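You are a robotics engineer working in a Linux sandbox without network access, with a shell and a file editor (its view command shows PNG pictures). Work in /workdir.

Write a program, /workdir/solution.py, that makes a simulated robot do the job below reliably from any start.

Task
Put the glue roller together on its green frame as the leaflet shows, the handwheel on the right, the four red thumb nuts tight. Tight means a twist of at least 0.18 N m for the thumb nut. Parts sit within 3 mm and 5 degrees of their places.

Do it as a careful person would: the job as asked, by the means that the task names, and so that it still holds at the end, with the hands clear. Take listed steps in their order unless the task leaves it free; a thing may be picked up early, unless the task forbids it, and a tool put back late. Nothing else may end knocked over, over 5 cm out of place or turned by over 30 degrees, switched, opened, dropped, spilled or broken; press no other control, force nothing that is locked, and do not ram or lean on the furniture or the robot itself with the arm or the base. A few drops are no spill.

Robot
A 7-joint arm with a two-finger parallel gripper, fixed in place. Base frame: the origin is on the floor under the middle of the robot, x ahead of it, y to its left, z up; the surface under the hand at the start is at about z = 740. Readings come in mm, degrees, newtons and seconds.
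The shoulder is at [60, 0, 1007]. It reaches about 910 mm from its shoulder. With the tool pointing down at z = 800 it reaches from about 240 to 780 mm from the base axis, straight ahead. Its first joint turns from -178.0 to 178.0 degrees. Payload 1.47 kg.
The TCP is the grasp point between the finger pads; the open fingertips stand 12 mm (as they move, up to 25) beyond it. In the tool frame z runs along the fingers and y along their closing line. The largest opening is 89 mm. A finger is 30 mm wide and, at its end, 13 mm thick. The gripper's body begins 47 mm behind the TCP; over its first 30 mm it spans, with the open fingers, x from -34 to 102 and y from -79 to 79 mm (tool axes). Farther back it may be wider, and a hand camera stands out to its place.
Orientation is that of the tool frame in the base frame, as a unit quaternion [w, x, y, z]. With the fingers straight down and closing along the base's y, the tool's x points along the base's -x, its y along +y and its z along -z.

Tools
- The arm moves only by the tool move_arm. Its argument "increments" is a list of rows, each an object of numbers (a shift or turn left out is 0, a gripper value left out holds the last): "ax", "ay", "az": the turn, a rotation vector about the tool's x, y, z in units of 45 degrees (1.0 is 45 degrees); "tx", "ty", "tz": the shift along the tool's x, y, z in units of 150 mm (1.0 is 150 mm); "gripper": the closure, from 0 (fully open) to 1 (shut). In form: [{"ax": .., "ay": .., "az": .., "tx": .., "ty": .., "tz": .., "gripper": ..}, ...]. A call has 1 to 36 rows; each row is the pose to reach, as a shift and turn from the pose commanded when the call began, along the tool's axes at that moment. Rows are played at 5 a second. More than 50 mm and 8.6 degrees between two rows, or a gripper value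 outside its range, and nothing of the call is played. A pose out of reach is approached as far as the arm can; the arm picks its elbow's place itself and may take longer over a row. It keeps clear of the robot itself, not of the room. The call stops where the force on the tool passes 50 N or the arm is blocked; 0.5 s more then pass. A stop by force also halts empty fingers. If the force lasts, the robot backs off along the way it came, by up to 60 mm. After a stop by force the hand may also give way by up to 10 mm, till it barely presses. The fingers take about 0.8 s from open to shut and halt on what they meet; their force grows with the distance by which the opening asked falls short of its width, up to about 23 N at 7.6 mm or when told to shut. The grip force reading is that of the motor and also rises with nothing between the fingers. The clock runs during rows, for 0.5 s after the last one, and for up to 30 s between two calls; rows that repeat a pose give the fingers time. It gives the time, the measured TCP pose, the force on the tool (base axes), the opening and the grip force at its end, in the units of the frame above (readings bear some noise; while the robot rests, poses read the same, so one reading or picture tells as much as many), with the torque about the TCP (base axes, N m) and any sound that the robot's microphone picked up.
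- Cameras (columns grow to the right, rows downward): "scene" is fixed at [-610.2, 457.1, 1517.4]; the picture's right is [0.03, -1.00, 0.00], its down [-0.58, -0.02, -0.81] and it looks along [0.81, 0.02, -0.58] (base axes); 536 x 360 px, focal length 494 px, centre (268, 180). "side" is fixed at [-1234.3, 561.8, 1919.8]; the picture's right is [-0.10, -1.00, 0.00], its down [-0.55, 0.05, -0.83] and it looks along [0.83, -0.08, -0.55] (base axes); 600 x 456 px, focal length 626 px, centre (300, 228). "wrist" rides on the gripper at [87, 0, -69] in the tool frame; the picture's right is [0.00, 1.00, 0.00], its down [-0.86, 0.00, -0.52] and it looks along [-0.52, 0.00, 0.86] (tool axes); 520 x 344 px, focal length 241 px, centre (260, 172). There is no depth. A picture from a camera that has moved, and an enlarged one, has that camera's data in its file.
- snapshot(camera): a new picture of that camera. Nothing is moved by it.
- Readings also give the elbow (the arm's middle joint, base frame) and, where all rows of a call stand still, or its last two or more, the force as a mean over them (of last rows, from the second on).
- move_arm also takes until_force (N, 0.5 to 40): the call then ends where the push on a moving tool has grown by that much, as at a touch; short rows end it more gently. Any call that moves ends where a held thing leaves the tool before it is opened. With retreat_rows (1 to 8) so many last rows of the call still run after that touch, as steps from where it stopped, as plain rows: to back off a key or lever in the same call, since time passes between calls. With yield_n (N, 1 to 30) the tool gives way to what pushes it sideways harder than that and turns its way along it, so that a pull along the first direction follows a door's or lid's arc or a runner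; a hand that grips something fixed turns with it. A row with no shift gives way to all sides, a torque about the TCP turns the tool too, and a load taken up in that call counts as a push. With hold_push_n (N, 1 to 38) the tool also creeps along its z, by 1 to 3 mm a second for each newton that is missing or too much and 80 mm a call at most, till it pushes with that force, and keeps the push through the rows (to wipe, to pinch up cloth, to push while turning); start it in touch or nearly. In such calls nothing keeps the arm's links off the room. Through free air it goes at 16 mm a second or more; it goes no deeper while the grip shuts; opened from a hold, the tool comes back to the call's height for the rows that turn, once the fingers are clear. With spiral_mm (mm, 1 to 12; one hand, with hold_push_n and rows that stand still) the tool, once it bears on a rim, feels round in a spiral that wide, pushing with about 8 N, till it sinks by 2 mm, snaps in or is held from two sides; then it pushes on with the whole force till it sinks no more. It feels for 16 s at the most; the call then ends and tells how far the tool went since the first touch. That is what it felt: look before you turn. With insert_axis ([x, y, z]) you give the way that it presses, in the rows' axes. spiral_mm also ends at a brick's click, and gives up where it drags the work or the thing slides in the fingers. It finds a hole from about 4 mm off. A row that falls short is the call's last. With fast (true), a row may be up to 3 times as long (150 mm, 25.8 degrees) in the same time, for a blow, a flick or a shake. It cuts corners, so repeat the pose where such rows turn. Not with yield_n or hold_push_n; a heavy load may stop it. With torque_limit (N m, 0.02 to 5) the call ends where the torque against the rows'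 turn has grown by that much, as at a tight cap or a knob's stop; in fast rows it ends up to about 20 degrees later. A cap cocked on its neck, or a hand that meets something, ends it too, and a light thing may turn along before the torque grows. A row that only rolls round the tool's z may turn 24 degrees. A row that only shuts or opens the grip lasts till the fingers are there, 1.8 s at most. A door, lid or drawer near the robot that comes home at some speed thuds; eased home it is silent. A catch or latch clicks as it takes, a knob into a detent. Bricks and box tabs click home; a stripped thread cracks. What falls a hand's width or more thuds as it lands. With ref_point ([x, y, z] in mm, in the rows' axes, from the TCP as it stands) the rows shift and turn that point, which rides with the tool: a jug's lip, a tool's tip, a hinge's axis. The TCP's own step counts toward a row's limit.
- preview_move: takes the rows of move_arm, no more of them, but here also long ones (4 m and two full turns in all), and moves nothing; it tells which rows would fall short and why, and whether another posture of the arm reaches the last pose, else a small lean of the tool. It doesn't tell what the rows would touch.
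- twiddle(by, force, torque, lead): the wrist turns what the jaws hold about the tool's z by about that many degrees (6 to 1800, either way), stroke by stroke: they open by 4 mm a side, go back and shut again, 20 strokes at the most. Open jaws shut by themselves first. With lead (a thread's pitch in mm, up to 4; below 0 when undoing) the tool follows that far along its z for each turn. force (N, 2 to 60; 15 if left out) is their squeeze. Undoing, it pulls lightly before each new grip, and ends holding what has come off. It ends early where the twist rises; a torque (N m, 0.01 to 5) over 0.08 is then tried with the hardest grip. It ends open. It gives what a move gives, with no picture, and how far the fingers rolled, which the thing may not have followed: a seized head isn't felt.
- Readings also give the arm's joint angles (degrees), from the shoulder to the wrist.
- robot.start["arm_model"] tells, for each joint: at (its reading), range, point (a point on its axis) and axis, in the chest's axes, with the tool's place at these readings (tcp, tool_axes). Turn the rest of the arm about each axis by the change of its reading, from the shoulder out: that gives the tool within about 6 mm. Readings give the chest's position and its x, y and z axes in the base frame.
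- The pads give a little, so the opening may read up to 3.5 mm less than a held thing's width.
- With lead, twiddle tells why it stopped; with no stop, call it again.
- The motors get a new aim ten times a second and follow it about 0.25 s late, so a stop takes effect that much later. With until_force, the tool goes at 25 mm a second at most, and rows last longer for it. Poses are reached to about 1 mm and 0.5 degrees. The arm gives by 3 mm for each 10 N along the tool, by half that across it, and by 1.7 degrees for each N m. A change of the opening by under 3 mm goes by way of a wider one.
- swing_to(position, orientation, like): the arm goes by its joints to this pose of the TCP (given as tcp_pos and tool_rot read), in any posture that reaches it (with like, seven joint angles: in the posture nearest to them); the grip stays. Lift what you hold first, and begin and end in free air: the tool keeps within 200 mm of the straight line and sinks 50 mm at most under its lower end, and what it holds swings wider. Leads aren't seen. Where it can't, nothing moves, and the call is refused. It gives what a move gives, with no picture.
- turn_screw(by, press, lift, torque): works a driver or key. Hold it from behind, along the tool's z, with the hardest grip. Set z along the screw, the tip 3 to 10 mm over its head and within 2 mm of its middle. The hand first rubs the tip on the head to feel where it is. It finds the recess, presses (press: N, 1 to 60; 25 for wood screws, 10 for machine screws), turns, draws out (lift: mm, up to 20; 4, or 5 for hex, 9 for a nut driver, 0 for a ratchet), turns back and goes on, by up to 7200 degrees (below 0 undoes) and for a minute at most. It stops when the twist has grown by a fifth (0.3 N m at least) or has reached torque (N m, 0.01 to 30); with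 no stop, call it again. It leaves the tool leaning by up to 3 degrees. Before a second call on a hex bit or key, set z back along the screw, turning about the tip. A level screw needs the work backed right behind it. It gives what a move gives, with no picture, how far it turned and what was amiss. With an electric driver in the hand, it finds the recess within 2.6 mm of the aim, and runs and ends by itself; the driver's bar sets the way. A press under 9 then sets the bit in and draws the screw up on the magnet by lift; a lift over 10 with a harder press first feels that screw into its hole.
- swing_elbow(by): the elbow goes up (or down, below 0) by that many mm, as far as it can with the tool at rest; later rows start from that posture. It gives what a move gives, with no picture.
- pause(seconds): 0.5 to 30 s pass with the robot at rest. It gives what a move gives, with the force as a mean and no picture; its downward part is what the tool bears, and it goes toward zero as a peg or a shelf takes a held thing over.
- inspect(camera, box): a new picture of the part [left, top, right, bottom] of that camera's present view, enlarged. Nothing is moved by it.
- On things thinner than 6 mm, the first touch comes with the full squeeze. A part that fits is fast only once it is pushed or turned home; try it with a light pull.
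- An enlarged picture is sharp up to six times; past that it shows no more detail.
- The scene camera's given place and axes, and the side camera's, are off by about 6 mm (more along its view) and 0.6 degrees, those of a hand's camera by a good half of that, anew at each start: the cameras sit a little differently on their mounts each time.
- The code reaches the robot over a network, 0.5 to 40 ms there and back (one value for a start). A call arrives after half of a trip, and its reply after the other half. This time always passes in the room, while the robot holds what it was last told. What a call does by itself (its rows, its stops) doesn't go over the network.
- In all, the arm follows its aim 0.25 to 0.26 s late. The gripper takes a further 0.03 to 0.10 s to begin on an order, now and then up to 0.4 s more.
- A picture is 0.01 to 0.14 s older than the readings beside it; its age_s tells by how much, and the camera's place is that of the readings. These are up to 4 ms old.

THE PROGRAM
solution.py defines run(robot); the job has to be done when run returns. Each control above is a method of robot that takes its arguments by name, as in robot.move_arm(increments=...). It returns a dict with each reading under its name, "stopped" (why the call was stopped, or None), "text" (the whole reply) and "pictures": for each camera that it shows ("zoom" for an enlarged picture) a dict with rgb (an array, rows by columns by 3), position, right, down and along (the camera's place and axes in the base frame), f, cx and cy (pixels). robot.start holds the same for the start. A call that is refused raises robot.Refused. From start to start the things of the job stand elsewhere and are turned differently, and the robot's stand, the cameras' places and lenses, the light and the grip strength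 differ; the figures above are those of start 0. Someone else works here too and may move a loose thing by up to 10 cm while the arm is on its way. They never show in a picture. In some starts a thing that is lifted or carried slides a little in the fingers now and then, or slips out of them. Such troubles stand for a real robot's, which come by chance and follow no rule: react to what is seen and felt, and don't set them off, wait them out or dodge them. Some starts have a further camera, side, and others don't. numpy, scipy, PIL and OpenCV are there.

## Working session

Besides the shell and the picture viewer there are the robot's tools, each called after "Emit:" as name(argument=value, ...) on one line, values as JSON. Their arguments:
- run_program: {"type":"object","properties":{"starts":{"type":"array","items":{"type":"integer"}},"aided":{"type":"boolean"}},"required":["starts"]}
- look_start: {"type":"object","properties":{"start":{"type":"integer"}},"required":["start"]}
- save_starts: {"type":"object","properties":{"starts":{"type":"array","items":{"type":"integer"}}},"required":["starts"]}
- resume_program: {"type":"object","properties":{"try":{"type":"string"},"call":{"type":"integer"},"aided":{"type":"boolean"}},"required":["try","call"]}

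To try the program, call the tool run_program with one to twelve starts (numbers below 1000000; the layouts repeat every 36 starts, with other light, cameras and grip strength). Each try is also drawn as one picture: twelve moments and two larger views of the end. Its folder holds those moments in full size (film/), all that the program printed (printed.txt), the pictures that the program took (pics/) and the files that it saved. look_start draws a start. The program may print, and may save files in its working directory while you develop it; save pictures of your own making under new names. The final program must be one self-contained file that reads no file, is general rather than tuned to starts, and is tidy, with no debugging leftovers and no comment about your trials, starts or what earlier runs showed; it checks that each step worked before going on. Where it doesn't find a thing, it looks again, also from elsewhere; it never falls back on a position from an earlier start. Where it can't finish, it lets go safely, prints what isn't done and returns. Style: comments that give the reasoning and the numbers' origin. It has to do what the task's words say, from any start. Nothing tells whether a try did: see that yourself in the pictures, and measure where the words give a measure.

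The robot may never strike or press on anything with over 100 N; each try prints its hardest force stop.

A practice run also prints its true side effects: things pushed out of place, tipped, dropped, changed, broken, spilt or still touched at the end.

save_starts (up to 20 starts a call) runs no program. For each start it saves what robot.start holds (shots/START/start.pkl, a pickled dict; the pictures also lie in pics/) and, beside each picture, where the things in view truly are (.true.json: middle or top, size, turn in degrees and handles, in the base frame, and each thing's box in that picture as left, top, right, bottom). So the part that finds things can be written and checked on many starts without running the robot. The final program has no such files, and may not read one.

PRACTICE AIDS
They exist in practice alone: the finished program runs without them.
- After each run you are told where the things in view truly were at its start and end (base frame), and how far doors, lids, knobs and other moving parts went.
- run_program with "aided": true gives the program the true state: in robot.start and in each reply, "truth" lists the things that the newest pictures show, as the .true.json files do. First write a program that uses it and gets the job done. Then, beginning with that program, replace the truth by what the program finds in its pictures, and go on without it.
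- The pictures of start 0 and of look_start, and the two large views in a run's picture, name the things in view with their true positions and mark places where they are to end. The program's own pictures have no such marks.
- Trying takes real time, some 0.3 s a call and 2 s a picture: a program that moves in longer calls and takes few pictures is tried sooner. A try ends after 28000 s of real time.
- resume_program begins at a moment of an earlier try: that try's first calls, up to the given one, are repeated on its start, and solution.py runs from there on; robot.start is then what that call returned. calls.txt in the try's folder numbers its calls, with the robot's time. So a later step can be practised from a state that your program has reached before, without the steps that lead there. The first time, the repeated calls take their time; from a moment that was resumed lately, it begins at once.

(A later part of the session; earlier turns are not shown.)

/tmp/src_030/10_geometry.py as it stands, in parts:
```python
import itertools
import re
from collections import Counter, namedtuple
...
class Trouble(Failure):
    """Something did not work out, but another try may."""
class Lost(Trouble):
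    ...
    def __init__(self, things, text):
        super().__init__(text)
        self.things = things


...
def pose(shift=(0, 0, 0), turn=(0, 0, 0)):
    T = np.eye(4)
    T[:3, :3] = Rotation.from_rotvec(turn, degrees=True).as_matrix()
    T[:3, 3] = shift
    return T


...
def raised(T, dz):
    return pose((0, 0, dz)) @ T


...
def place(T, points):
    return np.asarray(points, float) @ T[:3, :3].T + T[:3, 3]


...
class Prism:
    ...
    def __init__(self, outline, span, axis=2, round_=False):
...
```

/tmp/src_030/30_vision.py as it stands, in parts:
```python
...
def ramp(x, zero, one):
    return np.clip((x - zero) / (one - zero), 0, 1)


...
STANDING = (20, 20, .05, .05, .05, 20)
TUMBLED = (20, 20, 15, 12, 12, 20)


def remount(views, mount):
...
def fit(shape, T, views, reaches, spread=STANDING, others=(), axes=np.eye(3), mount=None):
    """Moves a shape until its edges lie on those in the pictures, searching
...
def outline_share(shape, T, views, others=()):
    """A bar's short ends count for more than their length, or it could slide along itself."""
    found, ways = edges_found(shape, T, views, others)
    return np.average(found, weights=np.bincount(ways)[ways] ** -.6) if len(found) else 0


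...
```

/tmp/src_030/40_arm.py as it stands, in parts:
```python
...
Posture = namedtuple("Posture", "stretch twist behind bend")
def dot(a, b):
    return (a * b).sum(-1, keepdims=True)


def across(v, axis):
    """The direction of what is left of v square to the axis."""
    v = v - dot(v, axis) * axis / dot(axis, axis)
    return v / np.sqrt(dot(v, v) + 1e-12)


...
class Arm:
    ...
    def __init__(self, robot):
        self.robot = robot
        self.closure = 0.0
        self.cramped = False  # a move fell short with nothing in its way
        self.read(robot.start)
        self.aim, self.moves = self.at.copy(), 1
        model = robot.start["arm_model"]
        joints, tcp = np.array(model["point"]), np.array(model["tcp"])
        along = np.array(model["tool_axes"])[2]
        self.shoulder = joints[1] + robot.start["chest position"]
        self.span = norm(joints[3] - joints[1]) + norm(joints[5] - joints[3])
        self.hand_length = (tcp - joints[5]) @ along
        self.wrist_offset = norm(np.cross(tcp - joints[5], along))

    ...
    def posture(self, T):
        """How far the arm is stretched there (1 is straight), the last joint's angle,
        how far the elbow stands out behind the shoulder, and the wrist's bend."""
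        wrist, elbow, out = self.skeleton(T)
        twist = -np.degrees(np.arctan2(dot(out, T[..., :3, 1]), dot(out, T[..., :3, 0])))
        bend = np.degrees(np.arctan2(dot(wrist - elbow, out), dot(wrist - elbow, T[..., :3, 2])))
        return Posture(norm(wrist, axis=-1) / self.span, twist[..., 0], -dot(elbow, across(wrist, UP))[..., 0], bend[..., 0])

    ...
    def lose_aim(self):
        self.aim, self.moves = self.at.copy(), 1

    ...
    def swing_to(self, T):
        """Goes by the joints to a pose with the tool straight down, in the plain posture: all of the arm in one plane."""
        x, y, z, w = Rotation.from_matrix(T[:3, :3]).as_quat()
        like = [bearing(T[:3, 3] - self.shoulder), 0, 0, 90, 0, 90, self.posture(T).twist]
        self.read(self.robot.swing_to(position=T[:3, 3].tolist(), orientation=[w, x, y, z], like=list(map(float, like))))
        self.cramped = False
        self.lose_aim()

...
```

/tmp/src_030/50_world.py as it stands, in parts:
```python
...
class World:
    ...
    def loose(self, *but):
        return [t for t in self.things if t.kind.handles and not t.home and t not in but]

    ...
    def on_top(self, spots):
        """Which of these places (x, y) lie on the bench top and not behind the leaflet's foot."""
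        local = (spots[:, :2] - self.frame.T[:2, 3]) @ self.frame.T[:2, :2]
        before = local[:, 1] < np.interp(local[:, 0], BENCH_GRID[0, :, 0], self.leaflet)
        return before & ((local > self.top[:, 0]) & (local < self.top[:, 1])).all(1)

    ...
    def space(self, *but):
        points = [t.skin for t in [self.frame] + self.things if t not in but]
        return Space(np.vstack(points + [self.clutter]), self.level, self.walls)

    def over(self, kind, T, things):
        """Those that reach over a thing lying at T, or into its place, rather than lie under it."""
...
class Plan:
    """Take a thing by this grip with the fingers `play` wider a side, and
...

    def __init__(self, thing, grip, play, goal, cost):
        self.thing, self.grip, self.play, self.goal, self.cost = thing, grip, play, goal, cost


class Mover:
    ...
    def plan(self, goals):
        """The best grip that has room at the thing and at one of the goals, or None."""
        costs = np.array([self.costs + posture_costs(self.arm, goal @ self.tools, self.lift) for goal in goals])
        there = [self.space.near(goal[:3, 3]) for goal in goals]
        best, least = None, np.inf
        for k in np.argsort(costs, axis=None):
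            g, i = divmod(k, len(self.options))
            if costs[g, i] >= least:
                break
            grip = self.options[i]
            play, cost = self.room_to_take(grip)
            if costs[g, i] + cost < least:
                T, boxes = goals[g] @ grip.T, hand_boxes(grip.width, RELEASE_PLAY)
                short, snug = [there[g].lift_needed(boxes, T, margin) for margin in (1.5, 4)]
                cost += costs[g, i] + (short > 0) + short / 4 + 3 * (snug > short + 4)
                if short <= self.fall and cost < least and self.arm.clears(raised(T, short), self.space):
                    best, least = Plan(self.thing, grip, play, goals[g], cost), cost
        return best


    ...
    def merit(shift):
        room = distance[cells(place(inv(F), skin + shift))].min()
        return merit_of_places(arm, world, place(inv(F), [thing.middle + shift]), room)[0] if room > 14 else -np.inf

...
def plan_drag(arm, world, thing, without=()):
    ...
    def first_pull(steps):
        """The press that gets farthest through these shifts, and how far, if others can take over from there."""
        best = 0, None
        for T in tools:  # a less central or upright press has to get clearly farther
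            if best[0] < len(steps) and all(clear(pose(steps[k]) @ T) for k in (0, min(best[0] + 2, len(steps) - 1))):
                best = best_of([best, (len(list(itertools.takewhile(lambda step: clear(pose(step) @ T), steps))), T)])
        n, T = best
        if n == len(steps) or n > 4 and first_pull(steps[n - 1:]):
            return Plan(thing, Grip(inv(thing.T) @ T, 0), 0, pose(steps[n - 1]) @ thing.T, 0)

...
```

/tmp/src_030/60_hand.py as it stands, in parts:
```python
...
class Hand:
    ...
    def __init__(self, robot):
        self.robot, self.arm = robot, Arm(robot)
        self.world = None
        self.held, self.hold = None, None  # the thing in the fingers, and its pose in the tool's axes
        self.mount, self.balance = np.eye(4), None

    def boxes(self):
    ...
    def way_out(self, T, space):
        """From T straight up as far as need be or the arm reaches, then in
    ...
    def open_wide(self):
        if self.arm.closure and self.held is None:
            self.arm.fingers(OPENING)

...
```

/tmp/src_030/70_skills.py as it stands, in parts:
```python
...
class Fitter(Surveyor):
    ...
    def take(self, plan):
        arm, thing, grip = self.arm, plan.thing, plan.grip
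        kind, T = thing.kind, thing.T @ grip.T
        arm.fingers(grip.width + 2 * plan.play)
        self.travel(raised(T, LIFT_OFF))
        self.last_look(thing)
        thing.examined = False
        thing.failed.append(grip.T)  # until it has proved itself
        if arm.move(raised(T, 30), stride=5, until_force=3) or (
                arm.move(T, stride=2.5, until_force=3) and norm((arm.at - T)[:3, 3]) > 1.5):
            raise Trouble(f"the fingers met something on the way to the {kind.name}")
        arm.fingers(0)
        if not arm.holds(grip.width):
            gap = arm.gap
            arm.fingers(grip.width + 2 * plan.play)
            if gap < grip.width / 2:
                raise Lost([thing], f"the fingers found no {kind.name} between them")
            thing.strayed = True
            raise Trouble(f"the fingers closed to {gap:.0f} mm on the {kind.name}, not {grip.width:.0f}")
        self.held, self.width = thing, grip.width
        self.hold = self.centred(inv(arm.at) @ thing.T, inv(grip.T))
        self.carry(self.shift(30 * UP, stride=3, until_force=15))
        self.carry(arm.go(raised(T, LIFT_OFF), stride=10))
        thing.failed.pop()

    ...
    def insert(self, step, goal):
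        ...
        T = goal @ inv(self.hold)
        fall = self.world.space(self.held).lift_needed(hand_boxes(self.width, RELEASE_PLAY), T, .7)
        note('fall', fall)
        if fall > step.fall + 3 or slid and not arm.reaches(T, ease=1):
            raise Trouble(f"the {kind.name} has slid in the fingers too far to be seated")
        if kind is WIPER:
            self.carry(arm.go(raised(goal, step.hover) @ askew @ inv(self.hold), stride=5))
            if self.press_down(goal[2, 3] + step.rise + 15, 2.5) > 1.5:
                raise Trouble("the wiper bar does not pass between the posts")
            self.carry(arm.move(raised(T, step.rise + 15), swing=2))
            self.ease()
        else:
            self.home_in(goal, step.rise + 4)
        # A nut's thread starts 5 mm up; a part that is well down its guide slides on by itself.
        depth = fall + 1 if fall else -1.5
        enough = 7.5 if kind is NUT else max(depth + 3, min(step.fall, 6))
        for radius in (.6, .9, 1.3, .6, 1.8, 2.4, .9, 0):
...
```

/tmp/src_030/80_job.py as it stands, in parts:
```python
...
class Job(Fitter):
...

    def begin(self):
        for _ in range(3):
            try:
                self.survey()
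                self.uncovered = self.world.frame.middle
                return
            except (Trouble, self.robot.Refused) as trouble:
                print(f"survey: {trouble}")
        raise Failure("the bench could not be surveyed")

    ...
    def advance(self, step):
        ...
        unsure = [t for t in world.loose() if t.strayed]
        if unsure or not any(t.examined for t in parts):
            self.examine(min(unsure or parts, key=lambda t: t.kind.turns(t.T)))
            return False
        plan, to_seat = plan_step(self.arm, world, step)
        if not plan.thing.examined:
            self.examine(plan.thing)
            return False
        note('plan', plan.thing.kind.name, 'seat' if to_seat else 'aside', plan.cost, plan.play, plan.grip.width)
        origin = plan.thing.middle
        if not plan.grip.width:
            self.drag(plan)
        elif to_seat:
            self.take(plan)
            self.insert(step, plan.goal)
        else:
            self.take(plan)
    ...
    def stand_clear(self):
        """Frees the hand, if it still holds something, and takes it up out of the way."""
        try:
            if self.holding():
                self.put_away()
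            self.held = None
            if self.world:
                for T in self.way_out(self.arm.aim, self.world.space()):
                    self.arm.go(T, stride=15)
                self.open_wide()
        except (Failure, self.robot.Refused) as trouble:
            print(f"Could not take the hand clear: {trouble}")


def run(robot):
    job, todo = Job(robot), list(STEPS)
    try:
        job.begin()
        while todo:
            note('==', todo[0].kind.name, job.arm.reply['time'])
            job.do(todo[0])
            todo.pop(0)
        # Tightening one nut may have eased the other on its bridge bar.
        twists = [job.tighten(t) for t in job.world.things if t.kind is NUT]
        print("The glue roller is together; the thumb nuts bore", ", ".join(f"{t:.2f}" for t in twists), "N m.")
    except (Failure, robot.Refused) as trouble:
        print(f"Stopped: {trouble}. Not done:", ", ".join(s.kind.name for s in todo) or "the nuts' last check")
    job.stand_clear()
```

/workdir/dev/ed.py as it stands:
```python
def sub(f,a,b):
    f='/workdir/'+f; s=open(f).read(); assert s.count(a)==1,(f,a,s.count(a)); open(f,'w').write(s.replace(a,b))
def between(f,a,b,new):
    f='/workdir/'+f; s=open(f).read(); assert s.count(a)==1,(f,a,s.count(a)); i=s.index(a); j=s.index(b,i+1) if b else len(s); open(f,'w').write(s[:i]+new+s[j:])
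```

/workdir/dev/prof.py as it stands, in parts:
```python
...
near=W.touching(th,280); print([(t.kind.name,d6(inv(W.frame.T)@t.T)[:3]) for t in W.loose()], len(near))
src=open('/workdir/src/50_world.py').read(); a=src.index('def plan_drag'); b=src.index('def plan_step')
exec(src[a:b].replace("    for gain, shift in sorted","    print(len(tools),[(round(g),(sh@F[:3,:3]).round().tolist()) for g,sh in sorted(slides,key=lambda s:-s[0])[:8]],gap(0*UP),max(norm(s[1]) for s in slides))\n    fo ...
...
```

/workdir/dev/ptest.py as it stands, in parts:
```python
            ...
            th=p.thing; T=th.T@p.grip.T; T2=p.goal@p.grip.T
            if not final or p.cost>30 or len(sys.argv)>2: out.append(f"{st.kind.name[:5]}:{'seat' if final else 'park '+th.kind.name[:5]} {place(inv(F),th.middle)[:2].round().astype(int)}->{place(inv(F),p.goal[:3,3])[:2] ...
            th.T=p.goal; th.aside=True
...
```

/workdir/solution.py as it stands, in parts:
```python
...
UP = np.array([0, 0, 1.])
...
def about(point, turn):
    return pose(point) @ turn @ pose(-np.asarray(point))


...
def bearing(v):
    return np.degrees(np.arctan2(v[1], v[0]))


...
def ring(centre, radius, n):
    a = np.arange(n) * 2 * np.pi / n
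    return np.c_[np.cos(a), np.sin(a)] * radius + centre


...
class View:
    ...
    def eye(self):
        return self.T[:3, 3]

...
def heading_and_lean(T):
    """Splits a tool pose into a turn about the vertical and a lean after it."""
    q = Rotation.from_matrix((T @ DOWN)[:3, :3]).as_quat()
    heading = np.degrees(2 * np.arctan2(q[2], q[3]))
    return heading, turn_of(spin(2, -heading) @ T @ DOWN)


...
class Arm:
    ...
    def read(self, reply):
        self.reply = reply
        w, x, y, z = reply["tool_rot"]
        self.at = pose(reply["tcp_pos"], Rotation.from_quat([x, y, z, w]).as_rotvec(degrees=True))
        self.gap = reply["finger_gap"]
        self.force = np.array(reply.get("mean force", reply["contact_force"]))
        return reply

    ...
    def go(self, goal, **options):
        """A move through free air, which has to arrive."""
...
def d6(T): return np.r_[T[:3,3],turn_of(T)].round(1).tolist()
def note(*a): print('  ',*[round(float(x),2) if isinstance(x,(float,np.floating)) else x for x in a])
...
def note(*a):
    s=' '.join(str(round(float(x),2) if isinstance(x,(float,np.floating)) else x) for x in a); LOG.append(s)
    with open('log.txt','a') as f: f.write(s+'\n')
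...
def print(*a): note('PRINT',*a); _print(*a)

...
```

View /workdir/runs/030_start128/film.png

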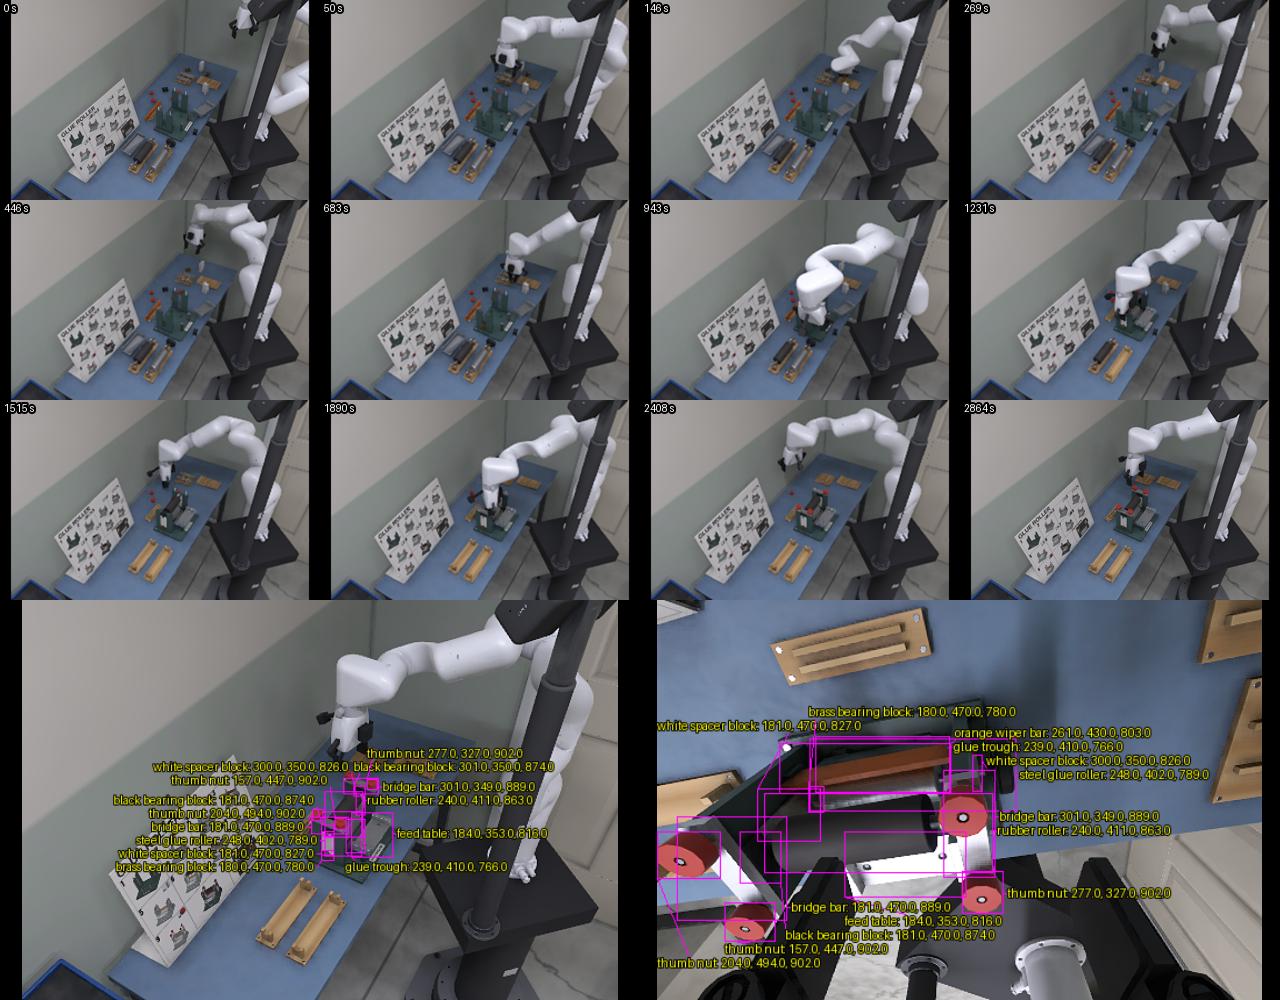

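```bash
cd /workdir; cat > /tmp/e.py <<'E'
exec(open('dev/ed.py').read())
sub('src/10_geometry.py','import itertools\n','''"""Puts the glue roller together on its green frame, in the leaflet's order.

The fixed cameras show roughly where the frame is. The hand's camera then scans
the bench, and models of the frame and the parts are fitted to the edges in its
pictures. For each step a planner picks a grip that has room both at the part and
at its seat; failing that, it moves the part or what is in the way to a free place.
A part is lowered into its guides by feel and looked at on its seat before the next
is taken. One that has been moved or has slipped is looked for and taken anew.
"""
import itertools
''')
sub('src/50_world.py','''    def __init__(self, thing, grip, play, goal, cost):
        self.thing, self.grip, self.play, self.goal, self.cost = thing, grip, play, goal, cost
''','''    def __init__(self, thing, grip, play, goal):
        self.thing, self.grip, self.play, self.goal = thing, grip, play, goal
''')
sub('src/50_world.py','Plan(self.thing, grip, play, goals[g], cost), cost','Plan(self.thing, grip, play, goals[g]), cost')
sub('src/50_world.py','pose(steps[n - 1]) @ thing.T, 0)','pose(steps[n - 1]) @ thing.T)')
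sub('src/80_job.py',"plan.cost, plan.play","plan.play")
sub('dev/ptest.py',' or p.cost>30','')
sub('dev/ptest.py',' c{p.cost:.0f}','')
sub('src/60_hand.py','''        self.held, self.hold = None, None  # the thing in the fingers, and its pose in the tool's axes
        self.mount, self.balance = np.eye(4), None
''','''        self.held = None         # the thing in the fingers,
        self.hold = None         # its pose in the tool's axes,
        self.width = None        # and its width between the pads
        self.mount = np.eye(4)   # the camera's true seat, from the given one
        self.balance = None      # of the colours in its last picture
''')
sub('src/80_job.py','''    def begin(self):
''','''    uncovered = None  # where the feed table last lay, perhaps on a missing part

    def begin(self):
''')
sub('src/80_job.py','''                for T in self.way_out(self.arm.aim, self.world.space()):
                    self.arm.go(T, stride=15)
                self.open_wide()
''','''                up, top = self.way_out(self.arm.aim, self.world.space())
                for T in [up, top, *filter(self.arm.reaches, [raised(top, 80)])]:
                    self.arm.go(T, stride=15)
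                self.open_wide()
''')
sub('src/80_job.py','''    except (Failure, robot.Refused) as trouble:
        print(f"Stopped''','''    except Exception as trouble:  # whatever it was, the hand still has to let go and stand clear
        note('TRACE', __import__('traceback').format_exc())
        print(f"Stopped''')
sub('src/70_skills.py','''            raise Trouble(f"the fingers met something on the way to the {kind.name}")''','''            note('met', d6(inv(T) @ arm.at), arm.force, arm.reply['wrist_torque'], d6(grip.T), heading_and_lean(T))
            raise Trouble(f"the fingers met something on the way to the {kind.name}")''')
sub('src/70_skills.py','''                raise Trouble("the wiper bar does not pass between the posts")''','''                note('met', d6(inv(goal) @ arm.at @ self.hold), arm.force, arm.reply['wrist_torque'], d6(inv(self.hold)))
                raise Trouble("the wiper bar does not pass between the posts")''')
E
python3 /tmp/e.py; ./build.sh; awk 'length>120 {print FILENAME":"FNR": "$0}' src/*.py | grep -vE ':\s+(note|keep|record)\('; python3 -m pyflakes solution.py 2>&1 | head; python3 - <<'E'
import re,ast
s=open('/workdir/solution.py').read(); t=ast.parse(s)
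names=[n.name for n in ast.walk(t) if isinstance(n,(ast.FunctionDef,ast.ClassDef))]+[x.id for n in t.body if isinstance(n,ast.Assign) for x in ast.walk(n.targets[0]) if isinstance(x,ast.Name)]+[a.asname or a.name for n in t.body if isinstance(n,(ast.Import,ast.ImportFrom)) for a in n.names]
print([n for n in set(names) if len(re.findall(r'\b'+n+r'\b',s))<2])
attrs={n.attr for n in ast.walk(t) if isinstance(n,ast.Attribute) and isinstance(n.ctx,ast.Store)}-{n.attr for n in ast.walk(t) if isinstance(n,ast.Attribute) and isinstance(n.ctx,ast.Load)}; print(attrs)
for f in ast.walk(t):
    if isinstance(f,ast.FunctionDef):
        st={n.id for n in ast.walk(f) if isinstance(n,ast.Name) and isinstance(n.ctx,ast.Store)}|{a.arg for a in f.args.args}; ld={n.id for n in ast.walk(f) if isinstance(n,ast.Name) and isinstance(n.ctx,ast.Load)}
        if st-ld-{'_','self'}: print(f.name,st-ld-{'_','self'})
E
```

```text
src/20_models.py:105:         flat = about(place(T, self.shape.middle), pose(turn=Rotation.align_vectors(UP, up)[0].as_rotvec(degrees=True))) @ T
src/30_vision.py:259:     return outline_share(shape, T, views, others) * ramp(np.mean(paint), *((.4, .8) if kind.colour == "black" else (.1, .55)))
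src/40_arm.py:80:         return Posture(norm(wrist, axis=-1) / self.span, twist[..., 0], -dot(elbow, across(wrist, UP))[..., 0], bend[..., 0])
src/40_arm.py:186:         """Goes by the joints to a pose with the tool straight down, in the plain posture: all of the arm in one plane."""
src/40_arm.py:189:         self.read(self.robot.swing_to(position=T[:3, 3].tolist(), orientation=[w, x, y, z], like=list(map(float, like))))
src/50_world.py:138:         return any(not self.over(other.kind, other.T, [thing]) for other in self.over(thing.kind, thing.T, self.loose(thing, *but)))
src/50_world.py:278:     return np.minimum(room, 70) + np.minimum(edge, 140) / 2 - 400 * np.maximum(np.abs(arm.posture(tools).stretch - .65) - .2, 0)
src/50_world.py:338:     return [shift for gain, shift in sorted(found, key=lambda f: -f[0]) if shift is not None and gain > merit(0 * UP) + 8]
src/65_survey.py:130:         i, k = np.nonzero(world.on_top(place(F, grid))[:, None] & (levels < maximum_filter(heights, 9).reshape(-1, 1) + 30))
src/65_survey.py:344:         points = np.vstack([thing.skin + d for d in ring((0, 0), 12, 4) @ np.eye(3)[:2]]) if thing.strayed else thing.skin
src/70_skills.py:231:                         P = fit(kind.shape, raised(goal, dz), views, (5, 4, 3, 2, 1.5, 1, 1), (3, 3, 5, 3, 3, 3), others)
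python3.13: No module named pyflakes
['run']
set()
```

```bash
cd /workdir; cat > /tmp/e.py <<'E'
exec(open('dev/ed.py').read())
sub('src/20_models.py','''        flat = about(place(T, self.shape.middle), pose(turn=Rotation.align_vectors(UP, up)[0].as_rotvec(degrees=True))) @ T
''','''        turn = Rotation.align_vectors(UP, up)[0].as_rotvec(degrees=True)
        flat = about(place(T, self.shape.middle), pose(turn=turn)) @ T
''')
sub('src/30_vision.py','''    return outline_share(shape, T, views, others) * ramp(np.mean(paint), *((.4, .8) if kind.colour == "black" else (.1, .55)))
''','''    too_little, enough = (.4, .8) if kind.colour == "black" else (.1, .55)
    return outline_share(shape, T, views, others) * ramp(np.mean(paint), too_little, enough)
''')
sub('src/40_arm.py','''        return Posture(norm(wrist, axis=-1) / self.span, twist[..., 0], -dot(elbow, across(wrist, UP))[..., 0], bend[..., 0])
''','''        behind = -dot(elbow, across(wrist, UP))
        return Posture(norm(wrist, axis=-1) / self.span, twist[..., 0], behind[..., 0], bend[..., 0])
''')
between('src/40_arm.py','        """Goes by the joints to a pose','        self.cramped = False\n        self.lose_aim()','''        """Goes by the joints to a pose with the tool straight down, and all of the arm in one plane."""
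        x, y, z, w = Rotation.from_matrix(T[:3, :3]).as_quat()
        like = [float(bearing(T[:3, 3] - self.shoulder)), 0, 0, 90, 0, 90, float(self.posture(T).twist)]
        self.read(self.robot.swing_to(position=T[:3, 3].tolist(), orientation=[w, x, y, z], like=like))
''')
sub('src/50_world.py','''        return any(not self.over(other.kind, other.T, [thing]) for other in self.over(thing.kind, thing.T, self.loose(thing, *but)))
''','''        on_it = self.over(thing.kind, thing.T, self.loose(thing, *but))
        return any(not self.over(other.kind, other.T, [thing]) for other in on_it)
''')
sub('src/50_world.py','''    return np.minimum(room, 70) + np.minimum(edge, 140) / 2 - 400 * np.maximum(np.abs(arm.posture(tools).stretch - .65) - .2, 0)
''','''    strain = np.maximum(np.abs(arm.posture(tools).stretch - .65) - .2, 0)
    return np.minimum(room, 70) + np.minimum(edge, 140) / 2 - 400 * strain
''')
sub('src/50_world.py','''    return [shift for gain, shift in sorted(found, key=lambda f: -f[0]) if shift is not None and gain > merit(0 * UP) + 8]
''','''    found = [(gain, shift) for gain, shift in found if shift is not None and gain > merit(0 * UP) + 8]
    return [shift for _, shift in sorted(found, key=lambda f: -f[0])]
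''')
sub('src/65_survey.py','''        i, k = np.nonzero(world.on_top(place(F, grid))[:, None] & (levels < maximum_filter(heights, 9).reshape(-1, 1) + 30))
''','''        ceiling = maximum_filter(heights, 9).reshape(-1, 1) + 30
        i, k = np.nonzero(world.on_top(place(F, grid))[:, None] & (levels < ceiling))
''')
sub('src/65_survey.py','''        points = np.vstack([thing.skin + d for d in ring((0, 0), 12, 4) @ np.eye(3)[:2]]) if thing.strayed else thing.skin
''','''        points = thing.skin
        if thing.strayed:  # its place is known only roughly
            points = np.vstack([points + (x, y, 0) for x, y in ring((0, 0), 12, 4)])
''')
sub('src/70_skills.py','''                        P = fit(kind.shape, raised(goal, dz), views, (5, 4, 3, 2, 1.5, 1, 1), (3, 3, 5, 3, 3, 3), others)
''','''                        P = fit(kind.shape, raised(goal, dz), views, (5, 4, 3, 2, 1.5, 1, 1), GUIDED, others)
''')
sub('src/30_vision.py','''TUMBLED = (20, 20, 15, 12, 12, 20)
''','''TUMBLED = (20, 20, 15, 12, 12, 20)
GUIDED = (3, 3, 5, 3, 3, 3)
''')
E
python3 /tmp/e.py; ./build.sh; awk 'length>120' solution.py | wc -l; ./build.sh dev/hook.py; timeout 100 python3 dev/ptest.py "[12,3]"
```

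```text
0
12 31s brass:park brass [ 57 228]->[107 179] p0 w0 l0 3s
3 12s 
```

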